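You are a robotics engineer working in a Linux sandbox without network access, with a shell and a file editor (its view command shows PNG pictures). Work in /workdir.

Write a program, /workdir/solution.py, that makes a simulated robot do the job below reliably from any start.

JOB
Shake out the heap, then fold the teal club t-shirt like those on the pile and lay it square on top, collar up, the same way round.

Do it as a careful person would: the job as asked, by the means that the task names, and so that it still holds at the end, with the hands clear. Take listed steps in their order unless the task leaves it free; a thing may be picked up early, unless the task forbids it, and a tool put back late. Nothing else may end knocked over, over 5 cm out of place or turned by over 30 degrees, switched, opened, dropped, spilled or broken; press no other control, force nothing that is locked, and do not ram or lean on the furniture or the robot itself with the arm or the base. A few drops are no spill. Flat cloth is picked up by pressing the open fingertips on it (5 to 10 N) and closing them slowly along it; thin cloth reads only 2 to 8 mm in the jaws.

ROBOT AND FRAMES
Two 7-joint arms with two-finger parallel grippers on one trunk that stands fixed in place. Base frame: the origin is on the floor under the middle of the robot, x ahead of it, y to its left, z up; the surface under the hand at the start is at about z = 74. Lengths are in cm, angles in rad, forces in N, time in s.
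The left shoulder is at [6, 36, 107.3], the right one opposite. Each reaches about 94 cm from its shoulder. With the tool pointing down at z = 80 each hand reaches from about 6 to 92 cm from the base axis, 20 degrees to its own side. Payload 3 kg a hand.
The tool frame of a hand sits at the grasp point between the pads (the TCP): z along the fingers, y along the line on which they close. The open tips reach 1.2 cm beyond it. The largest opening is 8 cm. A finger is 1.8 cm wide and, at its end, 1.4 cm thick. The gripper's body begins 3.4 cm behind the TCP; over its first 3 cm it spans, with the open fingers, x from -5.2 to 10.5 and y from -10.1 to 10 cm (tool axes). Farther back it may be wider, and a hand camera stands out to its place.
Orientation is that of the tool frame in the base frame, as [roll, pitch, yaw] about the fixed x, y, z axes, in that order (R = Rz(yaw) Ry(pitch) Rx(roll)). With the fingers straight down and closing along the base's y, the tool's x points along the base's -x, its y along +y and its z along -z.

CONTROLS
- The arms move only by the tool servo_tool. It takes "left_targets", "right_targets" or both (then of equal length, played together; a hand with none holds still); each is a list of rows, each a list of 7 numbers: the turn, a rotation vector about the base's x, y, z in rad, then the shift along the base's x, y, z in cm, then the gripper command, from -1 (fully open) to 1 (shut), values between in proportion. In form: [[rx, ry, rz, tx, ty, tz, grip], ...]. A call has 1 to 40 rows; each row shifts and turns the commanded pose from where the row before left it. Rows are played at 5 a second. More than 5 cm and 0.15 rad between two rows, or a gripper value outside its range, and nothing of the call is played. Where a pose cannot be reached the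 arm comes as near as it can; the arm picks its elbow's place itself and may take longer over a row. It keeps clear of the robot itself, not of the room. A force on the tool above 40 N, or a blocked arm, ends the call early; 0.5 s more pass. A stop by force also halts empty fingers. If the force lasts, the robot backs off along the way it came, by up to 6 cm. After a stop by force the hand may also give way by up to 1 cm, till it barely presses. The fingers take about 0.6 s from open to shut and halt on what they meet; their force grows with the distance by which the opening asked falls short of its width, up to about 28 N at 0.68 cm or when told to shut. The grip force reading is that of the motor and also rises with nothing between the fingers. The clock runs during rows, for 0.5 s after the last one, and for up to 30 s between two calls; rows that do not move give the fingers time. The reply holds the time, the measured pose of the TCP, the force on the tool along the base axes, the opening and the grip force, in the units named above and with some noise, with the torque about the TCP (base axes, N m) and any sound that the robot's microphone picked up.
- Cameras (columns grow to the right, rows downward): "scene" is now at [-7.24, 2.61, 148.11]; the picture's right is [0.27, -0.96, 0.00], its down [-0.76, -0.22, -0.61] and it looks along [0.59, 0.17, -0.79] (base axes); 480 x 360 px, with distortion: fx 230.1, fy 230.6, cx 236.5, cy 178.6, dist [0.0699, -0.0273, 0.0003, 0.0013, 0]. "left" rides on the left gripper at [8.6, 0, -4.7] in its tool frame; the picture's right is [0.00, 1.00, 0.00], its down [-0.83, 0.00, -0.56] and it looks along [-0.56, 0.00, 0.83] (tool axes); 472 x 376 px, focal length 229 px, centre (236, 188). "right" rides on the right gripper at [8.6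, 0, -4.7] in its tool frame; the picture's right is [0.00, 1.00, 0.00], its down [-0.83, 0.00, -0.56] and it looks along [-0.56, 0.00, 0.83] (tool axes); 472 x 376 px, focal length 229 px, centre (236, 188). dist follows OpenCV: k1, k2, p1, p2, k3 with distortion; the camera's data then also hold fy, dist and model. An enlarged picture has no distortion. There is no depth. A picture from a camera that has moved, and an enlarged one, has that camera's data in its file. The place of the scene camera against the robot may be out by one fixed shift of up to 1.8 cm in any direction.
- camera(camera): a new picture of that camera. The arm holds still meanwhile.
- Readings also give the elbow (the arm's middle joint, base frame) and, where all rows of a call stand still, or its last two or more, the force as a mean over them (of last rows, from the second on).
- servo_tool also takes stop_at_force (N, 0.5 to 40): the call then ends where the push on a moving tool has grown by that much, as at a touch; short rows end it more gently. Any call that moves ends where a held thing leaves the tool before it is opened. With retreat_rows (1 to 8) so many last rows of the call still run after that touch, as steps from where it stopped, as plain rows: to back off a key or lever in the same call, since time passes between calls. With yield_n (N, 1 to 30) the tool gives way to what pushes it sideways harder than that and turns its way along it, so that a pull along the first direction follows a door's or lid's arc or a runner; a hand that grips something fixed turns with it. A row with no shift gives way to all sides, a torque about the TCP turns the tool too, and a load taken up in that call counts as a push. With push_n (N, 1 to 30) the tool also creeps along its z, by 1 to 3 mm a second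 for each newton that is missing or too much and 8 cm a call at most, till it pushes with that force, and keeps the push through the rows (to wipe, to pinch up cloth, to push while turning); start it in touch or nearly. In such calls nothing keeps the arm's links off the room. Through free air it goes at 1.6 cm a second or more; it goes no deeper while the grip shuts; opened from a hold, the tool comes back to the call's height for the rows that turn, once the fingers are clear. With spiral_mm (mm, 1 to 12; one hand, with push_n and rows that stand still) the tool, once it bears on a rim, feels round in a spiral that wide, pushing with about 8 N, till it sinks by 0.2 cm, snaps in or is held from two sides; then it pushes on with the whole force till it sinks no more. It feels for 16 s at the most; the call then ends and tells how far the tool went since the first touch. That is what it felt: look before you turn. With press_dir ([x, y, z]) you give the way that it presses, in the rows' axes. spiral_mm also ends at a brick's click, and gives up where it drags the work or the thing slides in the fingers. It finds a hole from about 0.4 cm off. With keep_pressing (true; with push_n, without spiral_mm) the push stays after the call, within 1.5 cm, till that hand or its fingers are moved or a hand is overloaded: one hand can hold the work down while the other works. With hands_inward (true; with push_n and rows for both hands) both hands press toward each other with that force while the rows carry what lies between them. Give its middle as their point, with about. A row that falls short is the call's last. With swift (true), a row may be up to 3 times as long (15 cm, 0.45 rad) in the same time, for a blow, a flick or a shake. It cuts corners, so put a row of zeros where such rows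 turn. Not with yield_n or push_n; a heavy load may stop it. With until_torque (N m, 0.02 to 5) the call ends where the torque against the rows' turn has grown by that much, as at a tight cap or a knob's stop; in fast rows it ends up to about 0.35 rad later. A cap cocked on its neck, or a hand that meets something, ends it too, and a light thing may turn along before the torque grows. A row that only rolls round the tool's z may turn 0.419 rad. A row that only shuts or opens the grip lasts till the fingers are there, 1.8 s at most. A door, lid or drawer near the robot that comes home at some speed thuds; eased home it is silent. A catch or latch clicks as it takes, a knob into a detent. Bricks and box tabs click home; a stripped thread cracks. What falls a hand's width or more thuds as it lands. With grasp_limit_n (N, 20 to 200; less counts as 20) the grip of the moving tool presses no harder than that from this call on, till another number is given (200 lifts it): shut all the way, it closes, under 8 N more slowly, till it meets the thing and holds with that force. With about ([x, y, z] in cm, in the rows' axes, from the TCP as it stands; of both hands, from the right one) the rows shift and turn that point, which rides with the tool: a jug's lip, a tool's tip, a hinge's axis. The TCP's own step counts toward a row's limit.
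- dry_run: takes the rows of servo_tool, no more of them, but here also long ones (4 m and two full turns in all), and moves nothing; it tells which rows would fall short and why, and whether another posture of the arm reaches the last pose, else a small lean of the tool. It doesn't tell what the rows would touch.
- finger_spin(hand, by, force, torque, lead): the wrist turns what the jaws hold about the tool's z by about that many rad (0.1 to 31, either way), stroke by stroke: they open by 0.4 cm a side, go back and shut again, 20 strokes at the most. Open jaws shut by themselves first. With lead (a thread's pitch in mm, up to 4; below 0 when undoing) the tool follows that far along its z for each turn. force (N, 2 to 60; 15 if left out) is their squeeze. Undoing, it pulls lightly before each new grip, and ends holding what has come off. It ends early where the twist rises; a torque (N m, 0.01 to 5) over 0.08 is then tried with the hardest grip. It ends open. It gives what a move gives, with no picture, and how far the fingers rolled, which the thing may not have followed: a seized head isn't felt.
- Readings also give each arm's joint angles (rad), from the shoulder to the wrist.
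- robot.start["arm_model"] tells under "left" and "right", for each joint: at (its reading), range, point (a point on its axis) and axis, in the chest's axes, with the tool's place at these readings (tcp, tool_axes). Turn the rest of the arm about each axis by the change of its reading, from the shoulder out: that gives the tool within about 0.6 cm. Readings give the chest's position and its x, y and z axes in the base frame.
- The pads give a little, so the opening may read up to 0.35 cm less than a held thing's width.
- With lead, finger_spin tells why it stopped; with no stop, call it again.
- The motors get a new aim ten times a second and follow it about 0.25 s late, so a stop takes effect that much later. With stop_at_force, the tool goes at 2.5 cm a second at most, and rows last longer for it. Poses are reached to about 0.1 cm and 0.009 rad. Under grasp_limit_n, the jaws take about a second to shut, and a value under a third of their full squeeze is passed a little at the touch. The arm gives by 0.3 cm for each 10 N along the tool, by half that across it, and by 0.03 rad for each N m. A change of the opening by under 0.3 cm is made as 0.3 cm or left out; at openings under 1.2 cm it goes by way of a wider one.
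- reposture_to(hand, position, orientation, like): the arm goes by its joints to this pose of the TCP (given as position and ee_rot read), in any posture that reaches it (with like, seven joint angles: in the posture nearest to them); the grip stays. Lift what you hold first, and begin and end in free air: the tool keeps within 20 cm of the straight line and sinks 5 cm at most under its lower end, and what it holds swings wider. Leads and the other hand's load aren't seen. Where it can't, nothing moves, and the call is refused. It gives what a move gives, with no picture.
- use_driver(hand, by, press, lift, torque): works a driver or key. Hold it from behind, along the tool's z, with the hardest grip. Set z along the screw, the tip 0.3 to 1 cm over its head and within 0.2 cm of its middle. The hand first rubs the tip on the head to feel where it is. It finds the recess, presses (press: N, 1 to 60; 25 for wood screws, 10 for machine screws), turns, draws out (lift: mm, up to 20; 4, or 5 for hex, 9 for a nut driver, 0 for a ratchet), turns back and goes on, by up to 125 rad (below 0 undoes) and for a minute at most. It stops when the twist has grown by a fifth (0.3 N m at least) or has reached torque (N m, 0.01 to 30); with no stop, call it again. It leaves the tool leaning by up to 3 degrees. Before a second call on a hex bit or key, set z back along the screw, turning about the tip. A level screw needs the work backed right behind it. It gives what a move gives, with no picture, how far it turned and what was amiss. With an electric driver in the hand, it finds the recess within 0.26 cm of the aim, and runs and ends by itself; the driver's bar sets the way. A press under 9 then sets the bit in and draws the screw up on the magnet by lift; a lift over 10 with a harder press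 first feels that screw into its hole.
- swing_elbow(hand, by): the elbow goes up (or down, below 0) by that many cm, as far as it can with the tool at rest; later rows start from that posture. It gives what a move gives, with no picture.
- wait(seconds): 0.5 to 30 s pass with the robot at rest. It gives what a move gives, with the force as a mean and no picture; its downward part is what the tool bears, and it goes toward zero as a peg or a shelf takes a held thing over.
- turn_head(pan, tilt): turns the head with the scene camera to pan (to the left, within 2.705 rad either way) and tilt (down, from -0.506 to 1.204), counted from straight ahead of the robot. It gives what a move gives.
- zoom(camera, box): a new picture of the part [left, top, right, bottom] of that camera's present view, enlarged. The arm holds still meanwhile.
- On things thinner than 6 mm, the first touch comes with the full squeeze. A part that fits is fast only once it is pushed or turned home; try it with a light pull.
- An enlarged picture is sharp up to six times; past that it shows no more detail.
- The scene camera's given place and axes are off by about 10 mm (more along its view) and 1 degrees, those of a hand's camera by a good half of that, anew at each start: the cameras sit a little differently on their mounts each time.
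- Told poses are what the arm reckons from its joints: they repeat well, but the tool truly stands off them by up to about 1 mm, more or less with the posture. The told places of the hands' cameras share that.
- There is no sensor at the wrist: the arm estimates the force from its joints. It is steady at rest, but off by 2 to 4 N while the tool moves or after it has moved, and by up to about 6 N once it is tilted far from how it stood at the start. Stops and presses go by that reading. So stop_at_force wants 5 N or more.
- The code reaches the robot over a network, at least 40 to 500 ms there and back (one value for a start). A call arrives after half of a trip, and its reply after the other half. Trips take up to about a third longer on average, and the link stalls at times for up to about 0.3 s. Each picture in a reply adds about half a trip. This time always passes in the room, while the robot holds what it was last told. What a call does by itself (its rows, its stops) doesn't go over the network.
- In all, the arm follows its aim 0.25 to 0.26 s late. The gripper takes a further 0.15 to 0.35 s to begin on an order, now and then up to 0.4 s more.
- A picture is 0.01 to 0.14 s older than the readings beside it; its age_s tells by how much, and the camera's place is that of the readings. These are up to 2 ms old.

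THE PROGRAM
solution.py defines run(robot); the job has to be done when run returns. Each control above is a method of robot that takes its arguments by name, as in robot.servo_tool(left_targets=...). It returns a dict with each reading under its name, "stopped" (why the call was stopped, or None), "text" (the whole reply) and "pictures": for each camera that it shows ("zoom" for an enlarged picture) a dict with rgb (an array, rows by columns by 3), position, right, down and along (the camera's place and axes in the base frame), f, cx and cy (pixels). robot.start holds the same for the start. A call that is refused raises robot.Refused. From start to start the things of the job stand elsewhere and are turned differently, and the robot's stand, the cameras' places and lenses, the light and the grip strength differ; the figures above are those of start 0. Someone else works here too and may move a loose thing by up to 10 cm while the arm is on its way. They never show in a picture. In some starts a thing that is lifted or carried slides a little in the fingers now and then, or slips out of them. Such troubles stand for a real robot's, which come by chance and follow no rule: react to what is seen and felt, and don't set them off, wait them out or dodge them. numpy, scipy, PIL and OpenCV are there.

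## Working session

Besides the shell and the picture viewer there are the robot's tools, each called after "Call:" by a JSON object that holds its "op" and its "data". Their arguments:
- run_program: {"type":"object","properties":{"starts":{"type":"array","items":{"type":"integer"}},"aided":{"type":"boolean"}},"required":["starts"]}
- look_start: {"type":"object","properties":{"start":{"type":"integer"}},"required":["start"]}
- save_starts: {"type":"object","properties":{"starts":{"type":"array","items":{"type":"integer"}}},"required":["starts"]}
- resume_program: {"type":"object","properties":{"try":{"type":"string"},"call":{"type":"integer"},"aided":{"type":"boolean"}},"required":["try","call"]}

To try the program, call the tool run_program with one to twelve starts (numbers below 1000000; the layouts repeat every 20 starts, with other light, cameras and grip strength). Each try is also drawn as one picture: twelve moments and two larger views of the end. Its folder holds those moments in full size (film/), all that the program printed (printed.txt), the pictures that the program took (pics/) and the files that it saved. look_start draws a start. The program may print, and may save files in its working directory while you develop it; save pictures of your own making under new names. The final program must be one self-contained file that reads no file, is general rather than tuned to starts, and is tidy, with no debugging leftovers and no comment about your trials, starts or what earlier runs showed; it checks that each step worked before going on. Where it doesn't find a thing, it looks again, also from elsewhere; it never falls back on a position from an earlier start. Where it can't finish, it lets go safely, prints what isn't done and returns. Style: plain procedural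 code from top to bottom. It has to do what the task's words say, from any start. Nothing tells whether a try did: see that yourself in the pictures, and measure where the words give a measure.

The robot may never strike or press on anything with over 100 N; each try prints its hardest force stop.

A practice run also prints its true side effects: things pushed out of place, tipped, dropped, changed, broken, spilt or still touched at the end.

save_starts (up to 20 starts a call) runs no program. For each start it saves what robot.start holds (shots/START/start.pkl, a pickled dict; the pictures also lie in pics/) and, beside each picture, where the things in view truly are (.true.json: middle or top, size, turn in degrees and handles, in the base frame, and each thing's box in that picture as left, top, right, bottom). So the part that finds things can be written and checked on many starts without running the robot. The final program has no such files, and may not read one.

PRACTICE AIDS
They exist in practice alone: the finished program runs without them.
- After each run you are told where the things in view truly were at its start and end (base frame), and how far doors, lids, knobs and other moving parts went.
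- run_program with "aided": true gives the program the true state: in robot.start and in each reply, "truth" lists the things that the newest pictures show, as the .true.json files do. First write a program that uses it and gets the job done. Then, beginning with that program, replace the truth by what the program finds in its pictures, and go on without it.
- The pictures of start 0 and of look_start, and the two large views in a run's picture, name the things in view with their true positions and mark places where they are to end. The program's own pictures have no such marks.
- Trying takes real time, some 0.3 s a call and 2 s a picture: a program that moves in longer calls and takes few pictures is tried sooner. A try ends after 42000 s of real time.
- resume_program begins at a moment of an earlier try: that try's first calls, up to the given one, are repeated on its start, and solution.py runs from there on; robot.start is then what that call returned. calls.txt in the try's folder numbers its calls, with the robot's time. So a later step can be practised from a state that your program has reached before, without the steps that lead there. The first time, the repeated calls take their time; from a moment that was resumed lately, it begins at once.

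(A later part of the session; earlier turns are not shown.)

```bash
cd /workdir && sed -n 780,1106p solution.py
```

```text
            return
        move(robot, {hand: [(*raised(hand, 8), OPEN),
                            (x, y + 15 * SIDE[hand], 106, INWARD[hand], 0, 0)]})
    raise Lost("the tip of the shirt could not be pinched")


def take_lowest(robot, hand):
    """Hang the shirt from one hand and take its lowest point with the other; tell how far apart
    the two holds are."""
    length = hang(robot, hand)
    trail(robot, hand, length)
    take_tip(robot, OTHER[hand])
    return length


def stretch(robot, gap, guess):
    """Lift the shirt between both hands, draw it taut and shake it; tell how it is held."""
    hold = line(gap, guess - 6)
    between = {hand: (58, 8 + 0.3 * guess * SIDE[hand], 112, hold[hand][1], 0, 0) for hand in HANDS}
    move(robot, {hand: [between[hand], station(hold, hand, 36, 64, 35)] for hand in HANDS}, step=8)
    for _ in range(2):
        check_hold(HANDS)
        slack = np.array(now["left_ft_force"])
        move(robot, {"right": [station(line(gap, guess + 12), "right", 36, 64, 35)]},
             step=1, stop_at_force=5)
        if (slack - now["left_ft_force"])[1] > 1.2:
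            break
    hold = line(gap, np.linalg.norm(position("left") - position("right")) - 2.5)
    carry(robot, hold, [(36, 64, 35)])
    shake(robot, HANDS)
    return hold


def pinch_corner(robot, hand, tip, inward):
    place = tip + 4 * inward
    out = outward(hand, place)
    lean = np.clip((np.linalg.norm(out) - 76) * 4, 0, 15)
    return pinch(robot, {hand: (*place, bearing(-inward), *(-lean * inward))}, opening=4.5)


def take_hem_corner(robot):
    """Move the right hand from its sleeve to the hem corner on its side."""
    for _ in range(2):
        withdraw(robot, ["right"])
        move(robot, {"right": [(60, -8, *LOOKOUT["right"][2:])]})
        mask = find_shirt(photo(robot, "right"))
        tip, inward = corner_of(mask, heading(table["yaw"] - 35))
        if pinch_corner(robot, "right", tip, inward):
            return
    raise Lost("the hem corner could not be pinched")


def take_sleeve(robot):
    """Pinch a sleeve of the lying shirt with the left hand."""
    for _ in range(2):
        mask = find_shirt(overview(robot))
        tip, inward = find_sleeve(mask)
        if tip[1] < 0:
            move(robot, {"right": [ASIDE]})
        if pinch_corner(robot, "left", tip, inward):
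            return
        withdraw(robot, ["left"])
    raise Lost("the sleeve could not be pinched")


def take_shoulder(robot):
    """Move the left hand to the far shoulder, if that lies spread out on the same side of the
    shirt as the hem corner in the right hand."""
    for opening in (5, 7):
        withdraw(robot, ["left"])
        mask = find_shirt(overview(robot))
        pose, error = match(depth_map(mask), UPPER, range(-70, -9, 5))
        hem = np.linalg.norm(on_shirt(pose, HEM_CORNER) - position("right")[:2])
        if error > 0.65 or hem > 20 or not holds("right"):
            return False
        if pinch(robot, {"left": (*on_shirt(pose, SHOULDER_HOLD), pose[2] + 90, 0, 0)}, opening):
            return True
    raise Lost("the shoulder could not be pinched")


def take_side(robot, hand):
    """Bring the hands to a shoulder and the hem corner below it, from a hold anywhere.

    What hangs lowest from a sleeve is the opposite hem corner, or else the other sleeve. Laid
    down by a sleeve and that hem corner, the shirt shows its other shoulder spread out.
    """
    span = take_lowest(robot, hand)
    for _ in range(7):
        carry(robot, stretch(robot, 10, span), [(51, 53, 40), (4, 11, -22)], step=7)
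        if hem_lies_far(photo(robot, "scene")):
            take_hem_corner(robot)
            span = 76
        elif take_shoulder(robot):
            return stretch(robot, collar_gap() + SHOULDER_HOLD[1], 62)
        else:
            move(robot, {"right": [(*on_table(5, 8 - free_width()), 84, 90, -20, -15)]})
            withdraw(robot, ["right"])
            take_sleeve(robot)
            span = take_lowest(robot, "left")
    raise Lost("the shirt did not hang out")


def collar_gap():
    """How far from the wall the collar of the laid out shirt is to be."""
    room = free_width() - LENGTH
    return max(room / 2, room - 3)


def lay_flat(robot, hold):
    """Swing the hanging shirt out and draw it over the table toward the robot."""
    carry(robot, hold, [(62, 62, 55), (30, 31, 10), (0.5, 4.5, -22)])
    withdraw(robot, HANDS)


def take_line(robot, upper, lower, ends, least=0):
    """Pinch the flat shirt at two points of its far side and lift it; tell how it is held."""
    normal, distance = table["wall"]
    down = ends[0][1] + max(on_shirt(upper, ends[0]) @ normal + 7.5 - distance, 0)
    left, right = on_shirt(upper, (ends[0][0], down)), on_shirt(lower, ends[1])
    places = {"left": (*left, upper[2] + 90, 0, 0), "right": (*right, lower[2] + 90, 0, -10)}
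    if not pinch_layers(robot, places, 5, least):
        raise Lost("the side could not be pinched")
    unwrinkled = ends[1][1] - down - 1.2
    hold = line(collar_gap() + down, max(np.linalg.norm(left - right) + 0.5, unwrinkled))
    move(robot, {hand: [raised(hand, 6), station(hold, hand, 30, 30, 0),
                        station(hold, hand, 30, 60, 20)] for hand in HANDS}, step=7)
    check_hold(HANDS)
    return hold


def turn_print_up(robot):
    """Turn the laid out shirt over till it lies flat with its print up; tell the poses of its
    upper and its lower part, and the place of the print."""
    for tolerance in (1, 1.5, 1.5, 1.5):
        picture = overview(robot)
        mask = find_shirt(picture)
        depth, motif = depth_map(mask), printed(plan_view(picture, TABLE_Z + 0.5), mask)
        pose = match(depth, OUTLINE, range(-28, 29, 4))[0]
        upper, upper_error = refine(depth, UPPER, pose)
        lower, lower_error = find_hem(depth, pose)
        twist = abs(upper[2] - lower[2])
        if upper_error > 1.1 or lower_error > 1.1 or twist > 40:
            break
        if max(upper_error / 0.7, lower_error / 0.3, twist / 8) < tolerance and area(motif) > 25:
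            return upper, lower, PLAN[motif].mean(0)
        insets = HEM_CORNER - np.arange(2, 7, 0.5)[:, None]
        on_cloth = look_up(depth, on_shirt(lower, insets)) > 1.6
        hold = take_line(robot, upper, lower, (SHOULDER_HOLD, insets[on_cloth.argmax()]))
        shake(robot, HANDS)
        lay_flat(robot, hold)
    raise Lost("the shirt does not lie flat")


# ---------------------------------------------------------------- folding

def lay_folded(robot, hold):
    """Lay down a shirt that hangs from its far fold line: first its lower flap toward the robot,
    then the body back over it. The upper flap goes under the body by itself."""
    width = pile["width"] - 0.5
    turn, fold = width + np.array([0.7, -1.8]), np.array([6.3, 3.5])

    def both(ahead, height, lean):
        return np.transpose(np.broadcast_arrays(ahead, height, [lean] * 2))

    carry(robot, hold, [both(29, turn + 25, 10)] * 4 + [both(-1, turn, -25)], step=3.5)
    carry(robot, hold, [both(5.8, turn - 2.8, -20), both(fold + 0.65 * width, 8, -20),
                        both(fold + width - 4, 4, -25)], step=3.5)
    carry(robot, hold, [both(fold + width - 1, 3, -27)] * 2, step=1.5)
    set_grip(robot, HANDS, AJAR)
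    move(robot, {hand: [station(hold, hand, far + 4, 3.5, -27)]
                 for hand, far in zip(HANDS, fold + width)}, step=2)
    withdraw(robot, HANDS)


def fold_sides(robot, upper, lower, motif):
    """Fold both sides under, to the width of the pile. Where the front has crept to the far side,
    the fold follows it along the shoulder."""
    creep = np.clip(shirt_coordinates(upper, motif)[0] - 1.5, 0, 3)
    half = pile["width"] / 2
    ends = (half - 0.4 + creep, 5.9 + creep / 2), (half - 1, LENGTH - 2)
    lay_folded(robot, take_line(robot, upper, lower, ends, TWO_LAYERS))


def abreast(centre, z, yaw, lean, splay):
    """Way points for two hands side by side that face along a yaw. Their fingers lean ahead,
    and by the splay toward each other."""
    sides = {hand: SIDE[hand] * heading(yaw + 90) for hand in HANDS}
    return {hand: (*(centre + (ABREAST / 2 + 0.3) * side), z, yaw + INWARD[hand],
                   *(lean * heading(yaw) - splay * side)) for hand, side in sides.items()}


def move_abreast(robot, stations, step):
    points = [abreast(*entry) for entry in stations]
    return move(robot, {hand: [point[hand] for point in points] for hand in HANDS}, step)


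def over_pile(back, height, lean, splay):
    """A station over the pile, counted from the middle of its collar edge."""
    centre = pile["centre"] + (pile["length"] / 2 - back) * pile["ahead"]
    return centre, pile["z"] + height, pile["yaw"], lean, splay


def aim_at_pile(robot):
    """Find the pile anew, as it may have been moved. A fresh fold bulges toward the robot, so the
    aim lies a little ahead."""
    centre, yaw = find_top_shirt(look_down(robot, pile["centre"], pile["z"]), pile["z"])
    put_pile(centre + 0.4 * heading(yaw), yaw)


def take_half_line(robot):
    """Check the strip that the side folds left, and pinch all its layers at both ends of its
    half line."""
    move(robot, {"left": [(33, 36, 112, 0, 0, 0)], "right": [(50, -5, 114, 0, -20, 0)]})
    middle = on_table(19, -collar_gap() - LENGTH / 2 - 6)
    pose, length, edges, motif = find_strip(look_down(robot, middle, TABLE_Z + 4))
    excess, off_middle = edges[:, 1] - edges[:, 0] - pile["width"], motif[0] - edges[1:4].mean()
    if excess.max() > 1 or excess.min() < -4 or abs(off_middle) > 2.5 or abs(length - LENGTH) > 6:
        raise Lost("the sides are not folded evenly")
    across, down = edges[len(edges) // 2].mean(), motif[1] + pile["below_print"] + 0.4
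    left, right = on_shirt(pose, [(across - ABREAST / 2, down), (across + ABREAST / 2, down)])
    yaw = pose[2]
    cramped = np.clip((29.5 - np.linalg.norm(outward("left", left))) * 2.8, -8, 10)
    stretched = np.clip((np.linalg.norm(outward("right", right)) - 78) * 3, -6, 15)
    places = {"left": (*left, yaw, *(-cramped * heading(yaw))),
              "right": (*right, yaw + 180, *(stretched * heading(yaw)))}
    move(robot, {"right": [(*(right + [2, -12]), 95, yaw + 180, 0, 0)]})
    if not pinch_layers(robot, places, 7, FOUR_LAYERS):
        raise Lost("the half line could not be pinched")


def lay_on_pile(robot):
    """Lift the strip by its half line, turn its upper half away from the robot, and lay it on
    the pile from the collar to the fold. The splay keeps the hanging side folds from opening."""
    left, right = position("left")[:2], position("right")[:2]
    middle, yaw = (left + right) / 2, bearing(right - left)
    lifting = [(middle + [1, -3], TABLE_Z + 20, yaw + 88, 20, 10),
               (middle + [6, -14], TABLE_Z + 36, yaw + 70, 25, 24),
               ((58, -10), pile["z"] + 41, 40, 20, 30),
               over_pile(8, 41, 30, 30), over_pile(-4, 40, 40, 30)]
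    laying = [over_pile(-4, 40, 40, 30)] * 7 + [
        over_pile(-4, 36, 40, 30), over_pile(4, 31, 30, 30), over_pile(21, 14, 0, 20),
        over_pile(pile["length"] - 4, 4.5, -20, 8)]
    for stations, step in ((lifting, 4), (laying, 3)):
        arrived = move_abreast(robot, stations, step)
        check_hold(HANDS)
        if not arrived:
            raise Lost("the arms were held up")
    set_grip(robot, HANDS, AJAR)
    move_abreast(robot, [over_pile(pile["length"], height, -25, 8) for height in (5, 14)], step=3)
    move(robot, {"left": [(42, -15, 106, -70, 0, 0, OPEN)], "right": [ASIDE]})
    reposture(robot, "left")


def check_pile(robot):
    """See that the shirt lies square on the pile, no wider than that, with nothing sticking out
    and its collar in the middle. The more time is left to fold it again, the less is let pass."""
    z, leeway = pile["z"] + 1.7, 0.5 * min(now["t"] / PATIENCE, 1)
    picture = look_down(robot, pile["centre"], pile["z"])
    centre, yaw = find_top_shirt(picture, z)
    mask = blobs(teal(plan_view(picture, z)) & (beyond_pile(PLAN) < 12))[0]
    ahead, left = pile_coordinates(PLAN[mask > 0]).T
    rows = np.arange(3 - pile["length"] / 2, pile["length"] / 2 - 5)
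    cuts = [left[abs(ahead - row) < 0.5] for row in rows]
    sides = np.array([(cut.max(initial=0), -cut.min(initial=0)) for cut in cuts])
    bulge = sides - np.polyval(np.polyfit(rows, sides, 1), rows[:, None])
    if (abs(pile_coordinates(centre)) > [2.2, 3.2]).any() or abs(yaw - pile["yaw"]) > 5.5:
        raise Lost("the shirt does not lie square on the pile")
    if beyond_pile(PLAN[mask > 0]).max() > 1.9 + leeway or bulge.max() > 1.3:
        raise Lost("the shirt sticks out from the pile")
    if sides.sum(1).max() > pile["width"] + 2.1 + leeway:
        raise Lost("the shirt is wider than the pile")
    neck = at_height(pile["centre"] + 0.35 * pile["length"] * pile["ahead"], z)
    if not -2.2 < find_collar(close_up(robot, picture, neck), z) < 3:
        raise Lost("the collar is not in the middle")


def set_down(robot):
    """After a mishap, part the hands, and put down what is held in the middle of the work place."""
    keeper = next((hand for hand in reversed(HANDS) if holds(hand)), None)
    set_grip(robot, [hand for hand in HANDS if hand != keeper], OPEN)
    paths = {}
    for hand in HANDS:
        x, y, z, yaw = whereabouts(hand)[:4]
        y = np.clip(y, 10, 35) if hand == "left" else np.clip(y, -40, -15)
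        paths[hand] = [raised(hand, 8 * (z < 100)),
                       (np.clip(x, 45, 60), y, np.clip(z, 110, 125), yaw, 0, 0)]
    with suppress(Lost):
        move(robot, paths, step=5)
    reposture(robot, "left")
    if keeper:
        y = 8 + 5 * SIDE[keeper]
        move(robot, {OTHER[keeper]: [STANDBY[OTHER[keeper]]]})
        move(robot, {keeper: [carrying(keeper, 52, y, z) for z in (115, TABLE_Z + 12)]}, step=7)
        withdraw(robot, [keeper])
    withdraw(robot, ["right"])


def fold_shirt(robot):
    lay_flat(robot, take_side(robot, pick_up(robot)))
    fold_sides(robot, *turn_print_up(robot))
    aim_at_pile(robot)
    take_half_line(robot)
    lay_on_pile(robot)
    check_pile(robot)


def run(robot):
    now.update(robot.start)
    jaws.update(left=OPEN, right=OPEN)
    try:
        survey(robot)
    except Lost as trouble:
        print(f"The shirt is not folded: {trouble}.")
        return
    for attempt in range(ATTEMPTS):
        try:
            fold_shirt(robot)
            print("The shirt lies folded on the pile.")
            return
        except (Lost, robot.Refused) as trouble:
            print(f"Attempt {attempt + 1} failed: {trouble}.")
        with suppress(Lost):
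            set_down(robot)
        if now["t"] > PATIENCE:
            break
    set_grip(robot, HANDS, OPEN)
    print("The shirt does not lie neatly folded on the pile.")
```

```bash
cd /workdir && ls runs | tail -45; for d in runs/030_start*; do echo $d; cat $d/printed.txt; done; cat dev/seq.py; cat dev/build.sh
```

```text
024_start9
025_start29
025_start5
025_start9
026_start17
026_start20
026_start23
026_start25
026_start26
026_start27
026_start31
026_start33
026_start36
026_start38
026_start39
026_start9
027_start17
028_start19
028_start21
028_start22
028_start24
028_start28
028_start30
028_start32
028_start33
028_start34
028_start35
028_start37
028_start38
029_start26
029_start30
029_start31
029_start9
030_start40
030_start41
030_start42
030_start43
030_start44
030_start45
030_start46
030_start47
030_start48
030_start49
030_start50
030_start51
runs/030_start40
The shirt lies folded on the pile.
runs/030_start41
Attempt 1 failed: the shirt is wider than the pile.
The shirt lies folded on the pile.
runs/030_start42
The shirt lies folded on the pile.
runs/030_start43
The shirt lies folded on the pile.
runs/030_start44
Attempt 1 failed: the shirt sticks out from the pile.
The shirt lies folded on the pile.
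runs/030_start45
Attempt 1 failed: the sleeve could not be pinched.
Attempt 2 failed: the shirt slipped from a hand.
Attempt 3 failed: the half line could not be pinched.
Attempt 4 failed: the sleeve could not be pinched.
Attempt 5 failed: the half line could not be pinched.
Attempt 6 failed: the shirt slipped from a hand.
Attempt 7 failed: the shirt slipped from a hand.
The shirt lies folded on the pile.
runs/030_start46
The shirt lies folded on the pile.
runs/030_start47
The shirt lies folded on the pile.
runs/030_start48
Attempt 1 failed: the shirt does not lie flat.
The shirt lies folded on the pile.
runs/030_start49
Attempt 1 failed: the sleeve could not be pinched.
Attempt 2 failed: the shirt slipped from a hand.
Attempt 3 failed: the sides are not folded evenly.
Attempt 4 failed: the shirt slipped from a hand.
Attempt 5 failed: the sleeve could not be pinched.
Attempt 6 failed: the sleeve could not be pinched.
Attempt 7 failed: the sides are not folded evenly.
Attempt 8 failed: the shirt slipped from a hand.
The shirt lies folded on the pile.
runs/030_start50
Attempt 1 failed: the sides are not folded evenly.
Attempt 2 failed: the collar is not in the middle.
Attempt 3 failed: the sides are not folded evenly.
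Attempt 4 failed: the sides are not folded evenly.
The shirt lies folded on the pile.
runs/030_start51
Attempt 1 failed: the half line could not be pinched.
The shirt lies folded on the pile.
from fin import *
d=sys.argv[1]; fs=resurvey(d); print(G['table']['corner'],G['table']['yaw'],G['free_width'](),G['pile']['width'],G['camera_shift'])
calls=[l.split() for l in open(d+'/calls.txt')]; cams=[c for c in calls if c[3] in('camera','zoom')]; assert len(cams)==len(fs)
ims=[];lab=[]; lo,hi_=(int(sys.argv[2]),int(sys.argv[3])) if len(sys.argv)>2 else (0,9999)
for c,f in list(zip(cams,fs))[6:]:
    if not lo<=int(c[0])<=hi_ or 'scene' in f or 'zoom' in f: continue
    p=geo.load(f)
    if p['position'][2]<118: continue
    if 'right' in f and p['position'][1]>-20:
        p['position']=p['position']+G['camera_shift']
        try:
            r=G['find_strip'](p); print(c[:2],'strip %.1f'%r[1],(np.diff(r[2])[:,0]-G['pile']['width']).round(1),'off %.1f'%(r[3][0]-r[2][1:4].mean()))
        except G['Lost']: pass
    ims.append(draw(G['plan_view'](p,74.5)*1.2)[90:360,40:(500)]); lab.append('%s %.0fs %s'%(c[0],float(c[1]),f[-9:-4]))
mont(ims,7,274,161,labels=lab)
#!/bin/bash
cd /workdir
if [ "$1" = final ]; then grep -v '#D$' dev/sol.py > solution.py; else cat dev/sol.py dev/tail.py $1 > solution.py; fi
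python3 -c "import ast;ast.parse(open('solution.py').read())" && wc -l solution.py
```

```bash
cd /workdir && python3 dev/seq.py runs/030_start49; nproc; cat dev/tail.py; grep -n '#D$' dev/sol.py
```

```text
[35.10682529 49.93904464] -5.7112134598707485 68.09275294096899 27.804351806640625 [ 0.83898402 -0.67257402  0.25      ]
['261', '548.0'] strip 64.5 [-1.   1.1  1.5  0.3 -1.2 -1.9 -2. ] off 1.2
['693', '1440.4'] strip 68.0 [-1.7 -1.1 -0.8 -0.5  0.   0.9  1. ] off 0.4
['915', '1934.6'] strip 68.2 [-0.5  0.1  0.4  0.4  0.7  0.8 -0.5] off 1.4
2


# ---- development wrapper ----
import contextlib, time, sys, traceback, pickle
TRUTH = {}
COUNT = [0]
T_LIMIT, T_MAX, VERBOSE = 9000, 9000, False


def truly(hand):
    th = TRUTH.get('teal club t-shirt')
    return th and np.linalg.norm(np.array(th['own_corners'] + [th['neck']]) - position(hand), axis=1).round().astype(int).tolist()


def note(*a):
    global T_LIMIT
    if a[0] == 'flat':
        T_LIMIT = max(T_LIMIT, min(now['t'] + 130, T_MAX))
    if str(a[0]).split()[0] in ('LOST', 'PLACED', 'calls', 'DONE') or 'Error' in str(a[0]) and 'time limit' not in str(a[0]) or VERBOSE:
        print(*a, file=sys.__stdout__, flush=True)
    print('  #', *a, flush=True)


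def show(name, im, *pts):
    im = np.ascontiguousarray(np.clip(im, 0, 255).astype(np.uint8))
    for p, c in zip(pts, [(255, 0, 0), (255, 255, 0), (0, 0, 255), (255, 0, 255)] * 3):
        for q in np.reshape(p, (-1, 2)):
            cv2.circle(im, tuple(int(v) for v in to_pixels(q)), 2 if np.size(p) < 40 else 0, c, -1)
    cv2.imwrite(f'd{COUNT[0]:03d}_{name}.png', im[..., ::-1])


def hook(*a):
    pass


def placed(mask, centre, yaw, bulge, wide):
    pc = pile_coordinates(PLAN[mask > 0]); L, W = pile['length'] / 2, pile['width'] / 2
    cuts = [pc[abs(pc[:, 0] - a) < 2.5, 1] for a in (-14, -6, 2, 7, 12)]
    note('PLACED print', pile_coordinates(centre).round(1), round(yaw - pile['yaw']), 'far %.1f near %.1f' % (pc[:, 0].max() - L, -pc[:, 0].min() - L),
         'left', np.round([c.max() - W for c in cuts], 1), 'right', np.round([-c.min() - W for c in cuts], 1), 'bulge %.1f wide %.1f' % (bulge, wide), 't', now['t'])
    if TRUTH: note('truth', TRUTH['teal club t-shirt'])


def rel():
    th = TRUTH['teal club t-shirt']; c = np.array(th['own_corners'] + [th['neck']]); l, r = position('left'), position('right')
    u = unit(l - r); q = (c - (l + r) / 2) @ np.array([u, np.cross(u, [0, 0, 1]), [0, 0, 1]]).T
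    return ' '.join('(%5.1f %5.1f %5.1f)' % tuple(v) for v in q)


class Spy:
    def __init__(self, robot):
        self.robot, self.start, self.Refused = robot, robot.start, robot.Refused

    def __getattr__(self, name):
        def call(**kw):
            t = time.time()
            r = getattr(self.robot, name)(**kw)
            COUNT[0] += 1
            who = '/'.join(f.name for f in traceback.extract_stack()[-6:-1] if f.name not in ('run', 'job', 'move', 'play', 'act', '<module>'))
            n = len(kw.get('left_targets') or kw.get('right_targets') or [])
            s = f"[{COUNT[0]}] {name} {who} rows {n} real {time.time()-t:.0f} t {r.get('t')} {r.get('stopped') or ''}"
            if name not in ('camera', 'zoom', 'dry_run', 'turn_head'):
                for h in ('left', 'right'):
                    s += f"\n     {h[0]} {np.round(r[h+'_position'],1)} w {r[h+'_width']} F {r[h+'_ft_force']} elb {np.round(r[h+'_elbow'])} q {np.round(r[h+'_joint angles'],2)}"
            for th in r.get('truth') or []:
                TRUTH[th['name']] = th
                if 'teal' in th['name']:
                    s += f"\n     TRUE {th['own_corners']} neck {th['neck']} open {th['lies_open']} top {th['top_z']}"
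            print(s, flush=True)
            return r
        return call


job = run


def run(robot):
    t = time.time()
    with contextlib.redirect_stdout(open('log.txt', 'w')):
        try:
            job(Spy(robot))
        except Exception:
            note(traceback.format_exc()[-400:])
        note('calls', COUNT[0], 'sim', now.get('t'), 'real', round(time.time() - t))
125:    if (now.get('t') or 0) > T_LIMIT: raise RuntimeError('time limit')  #D
237:    if not options and any(np.linalg.norm(position(h) - last[h][:3]) > 1.5 for h in paths): note('SHORT', {h[0]: (position(h).round().tolist(), last[h][:3].round().tolist()) for h in paths}, now['stopped'] or '', [f.name for f in traceback.extract_stack()[-3:-1]])  #D
261:        note('refused')  #D
288:            note('pinch out of reach', hand, np.round(places[hand], 1))  #D
294:    pressed = [(position(h)[2].round(2).item(), now[h + '_ft_force'][2]) for h in places]; t = now['t']  #D
300:    note('pinch', traceback.extract_stack()[-2].name, {h[0]: (position(h).round(1).tolist(), now[h + '_width']) for h in places}, pressed, round(now['t'] - t, 1), now['stopped'] or '')  #D
448:    note('table', table_yaw, outline[0].round(1), 'work', round(yaw, 1), table['corner'].round(1))  #D
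486:    note('top shirt', round(float(score), 2), pile_coordinates(centre).round(1), round(yaw - pile['yaw']))  #D
487:    show('pile', plan_view(picture, z), pile_corners(0), centre)  #D
504:    note('collar', arcs[darkness.argmax()], round(float(darkness.max() - np.median(darkness)), 3))  #D
528:    globals()['rgb'] = rgb  #D
626:    show('scene', rgb)  #D
627:    note('far', ahead.max().round(), np.count_nonzero(ahead > ahead.max() - 12) / SCALE ** 2 / 12)  #D
642:    show('strip', rgb)  #D
673:    note('DONE feel' if VERBOSE else 'feel', round(pile['z'], 1), round(top, 2), now['right_ft_force'], now['stopped'])  #D
707:    note('pile', {k: np.round(v, 1).tolist() for k, v in pile.items() if k not in ('ahead', 'left', 'looks')}, 'free', round(free_width(), 1))  #D
708:    pickle.dump((table, pile, camera_shift), open('state.pkl', 'wb'))  #D
724:        show('heap', rgb, (x, y))  #D
755:    note('spread', spread)  #D
778:    note('   swing', swinging)  #D
799:        show('tip', rgb, tip, (x, y))  #D
811:    note('hang', hand, length, 'true', truly(hand))  #D
827:        note('stretch', round(guess, 1), '->', np.linalg.norm(position("left") - position("right")).round(1), (now['left_ft_force'] - slack).round(1), now['right_ft_force'])  #D
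833:    note('   holds', truly('left'), truly('right'))  #D
851:        show('hem', rgb, tip)  #D
862:        show('sleeve', rgb, tip)  #D
879:        show('diagonal', rgb, on_shirt(pose, probes(UPPER)[0]), position('right')[:2])  #D
880:        note('diagonal', round(error, 2), round(hem, 1), pose.round())  #D
949:        show('flat', rgb, on_shirt(upper, probes(UPPER)[0]), on_shirt(lower, probes(LOWER)[0]))  #D
950:        note('flat', round(upper_error, 2), round(lower_error, 2), upper.round(1), lower.round(1), 'print', area(motif))  #D
988:    note('creep', creep)  #D
1027:    note('strip len', round(length, 1), 'near', table_coordinates(on_shirt(pose, np.c_[edges[:, 0], STRIP_ROWS]))[:, 0].round(1), 'excess', excess.round(1), 'off', round(off_middle, 1))  #D
1077:    placed(mask, centre, yaw, bulge.max(), sides.sum(1).max() - pile["width"])  #D
1130:            note('DONE')  #D
1134:            note('LOST', trouble, 't', now['t'])  #D
```

View /workdir/m0.png

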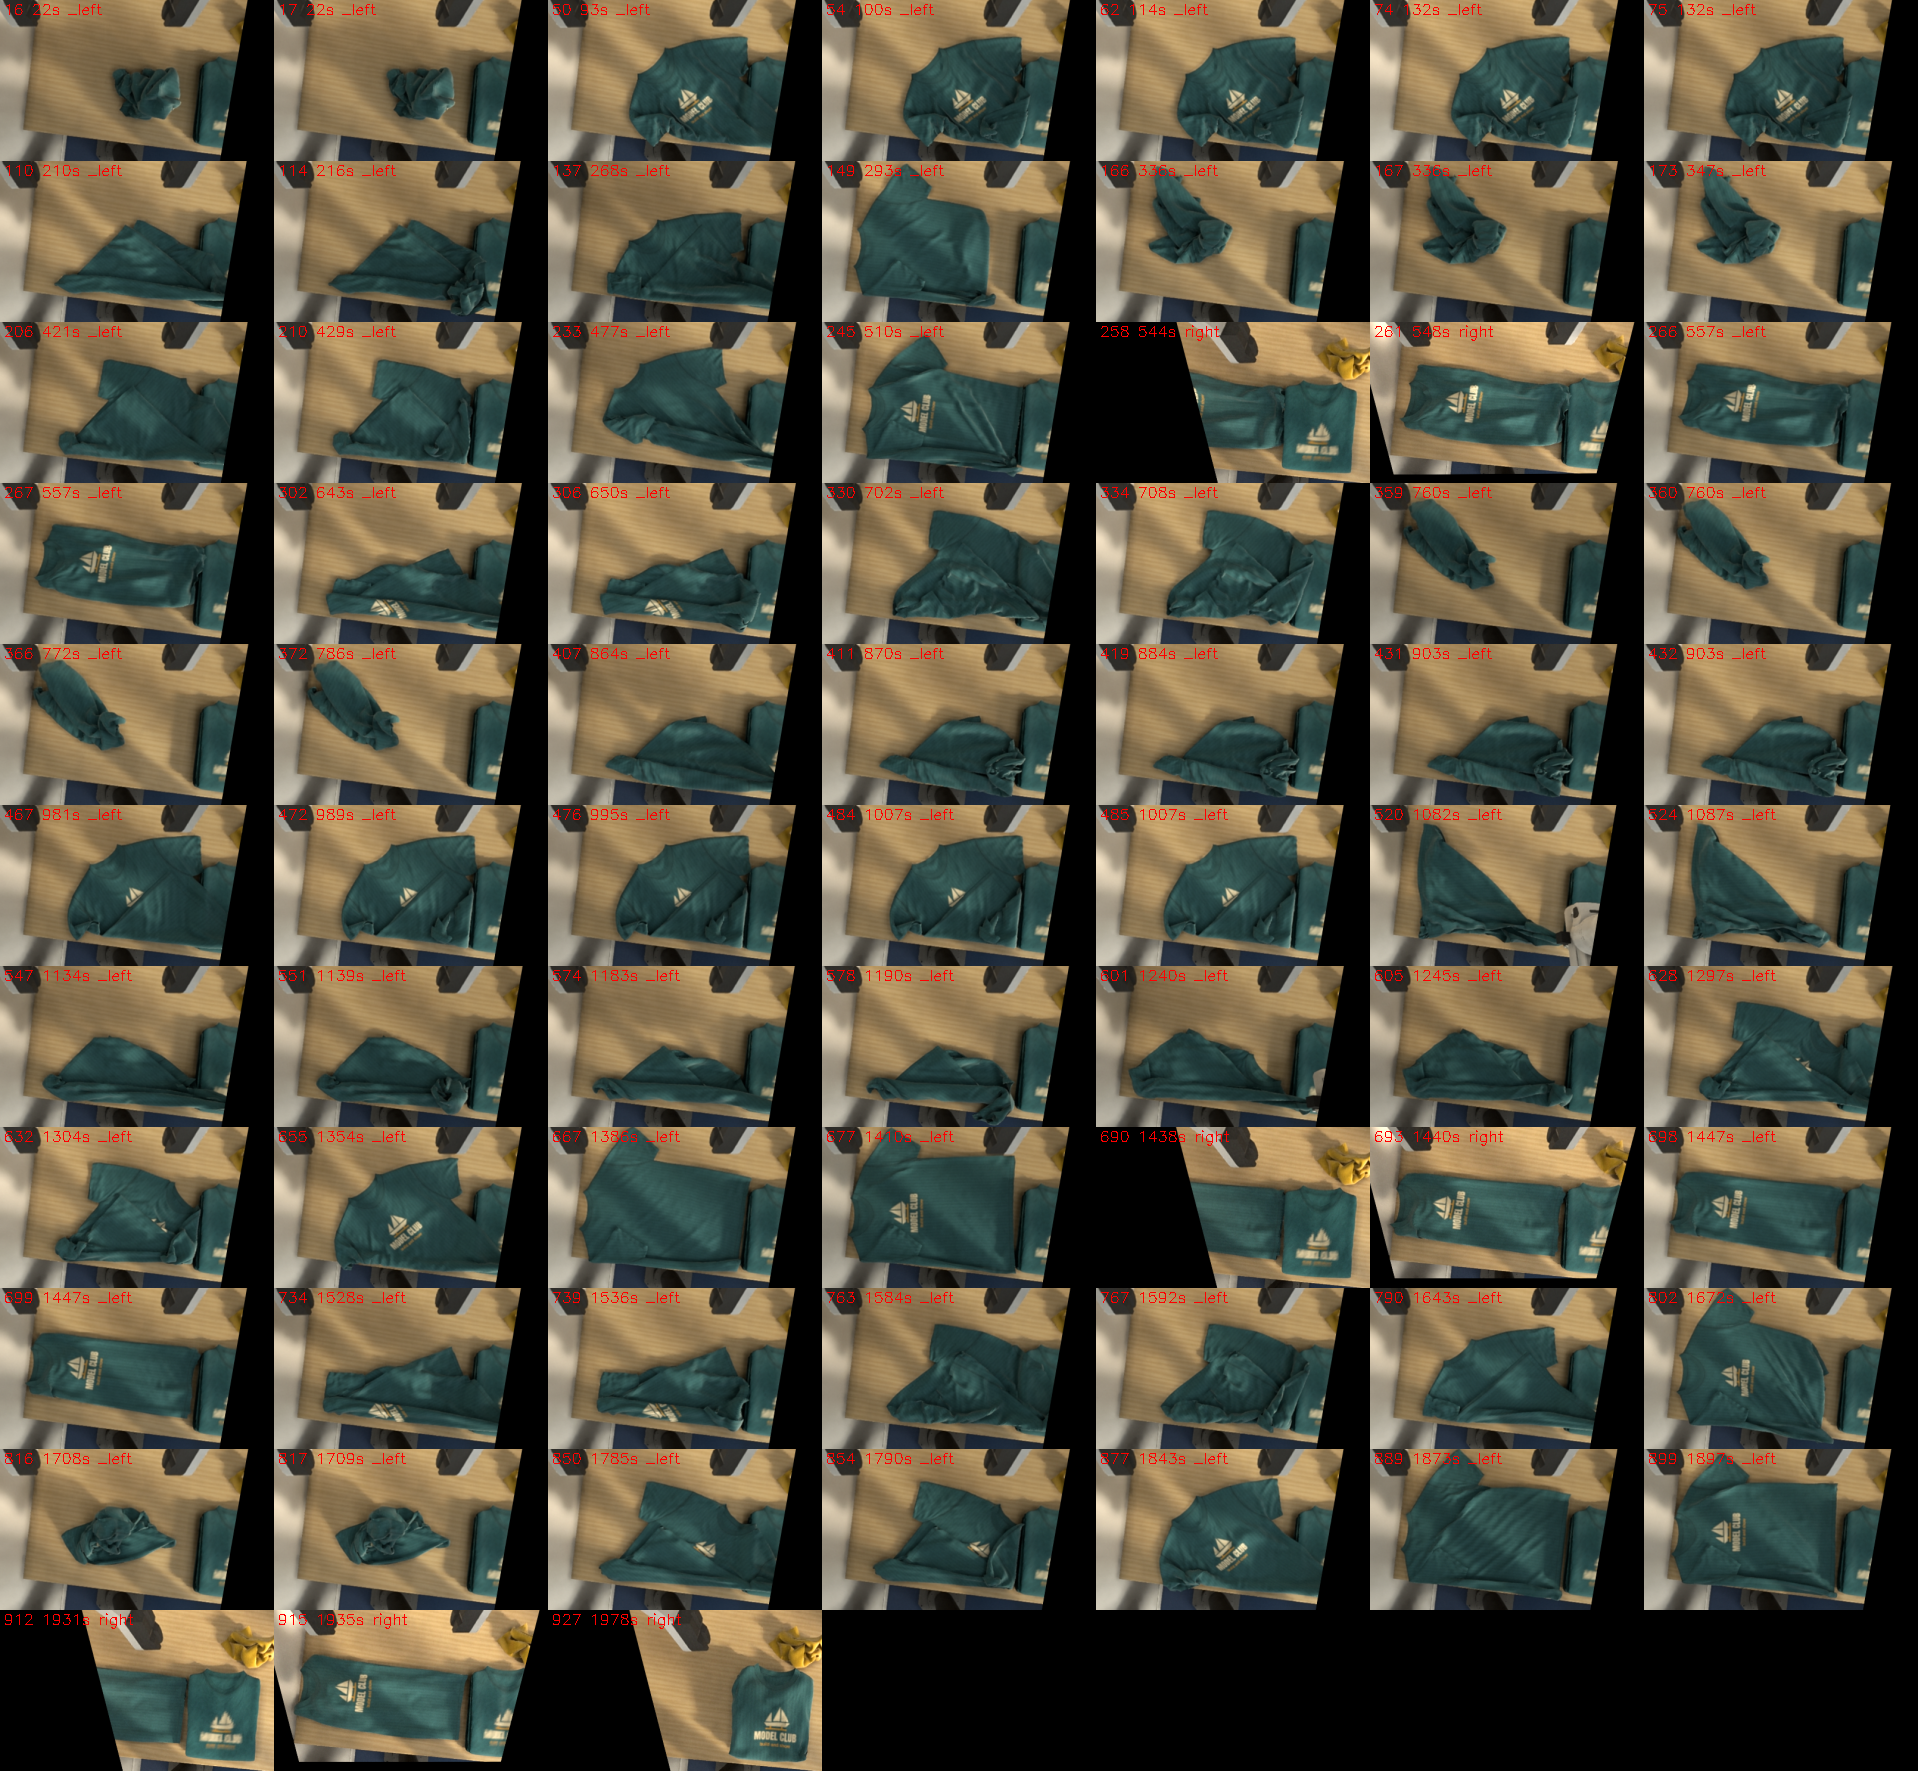

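```bash
cd /workdir && python3 dev/seq.py runs/030_start50; cat dev/fin.py; head -30 runs/030_start50/calls.txt
```

```text
[31.66707127 49.03413257] -2.953149793443771 74.10231017566142 27.839784622192383 [-0.74809402  0.05343529  0.45      ]
['127', '311.4'] strip 68.0 [ 0.2  2.7  2.1  1.8  1.7  0.4 -1.2] off 5.6
['316', '786.9'] strip 69.6 [-1.7 -1.2 -0.8 -0.7 -0.7 -0.7 -1.6] off 1.3
['448', '1160.9'] strip 68.8 [-1.   0.4 -0.1  0.5  0.7  0.3 -0.1] off 3.0
['567', '1472.0'] strip 69.1 [-1.7 -1.  -0.9 -0.4  0.   0.3  0.3] off 2.8
['674', '1722.8'] strip 69.1 [-0.4  0.1 -0.1 -0.5 -1.2 -1.8 -2. ] off 1.5
"""end views of final-build runs: replays the survey on the saved pictures"""
from hi import *
def pics(d): return [f for f in sorted(glob.glob(d+'/pics/*.png')) if '/000_' not in f]
def resurvey(d):
    fs=pics(d); G['pile'].clear(); G['lay_out'](*G['find_table']([geo.load(f) for f in fs[:2]])); it=iter(fs[2:])
    def look(*a):
        p=geo.load(next(it)); p['position']=p['position']+G['camera_shift']; return p
    def feel(r): G['camera_shift'][2]=77.85-G['pile']['z']; G['pile']['z']=77.85; return True
    G['look_down'],G['feel_pile']=look,feel; assert G['measure_pile'](None,(46,-32)); return fs
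if __name__=='__main__':
    ims=[];lab=[]
    for d in sys.argv[2:]:
        fs=resurvey(d); f=[f for f in fs if 'right' in f][-1]; P=G['pile']; ims.append(hi(d,f,79.55)); lab.append(d[5:])
        p=geo.load(f); p['position']=p['position']+G['camera_shift']; G['look_down']=G['close_up']=lambda *a:p; G['now']['t']=0
        def placed(m,c,y,b,w):
            q=G['pile_coordinates'](G['PLAN'][m>0]); h=np.array([P['length'],P['width']])/2; a,z=q.max(0)-h,-q.min(0)-h
            print(d[5:],'edges beyond pile: far %.1f near %.1f left %.1f right %.1f | length %+.1f width %+.1f bulge %.1f yaw %d collar %.1f'%(a[0],z[0],a[1],z[1],a[0]+z[0],w,b,round(y-P['yaw']),G['find_collar'](p,79.55)))
        G['placed']=placed
        try: G['check_pile'](None)
        except G['Lost'] as e: print('    (',e,')')
    mont(ims,int(sys.argv[1]),380,440,labels=lab)
1 2.0 s servo_tool
2 2.3 s camera
3 2.7 s camera
4 4.0 s servo_tool
5 4.2 s camera
6 5.6 s servo_tool
7 5.8 s camera
8 9.3 s servo_tool
9 9.6 s camera
10 13.1 s servo_tool
11 13.4 s camera
12 16.3 s servo_tool
13 21.6 s servo_tool
14 23.7 s servo_tool
15 25.2 s turn_head
16 25.5 s camera
17 25.9 s camera
18 29.0 s servo_tool
19 34.9 s servo_tool
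20 38.2 s servo_tool
21 43.6 s servo_tool
22 43.9 s camera
23 44.3 s camera
24 44.7 s camera
25 45.1 s camera
26 49.4 s servo_tool
27 49.6 s camera
28 52.9 s servo_tool
29 56.9 s servo_tool
30 60.6 s servo_tool
```

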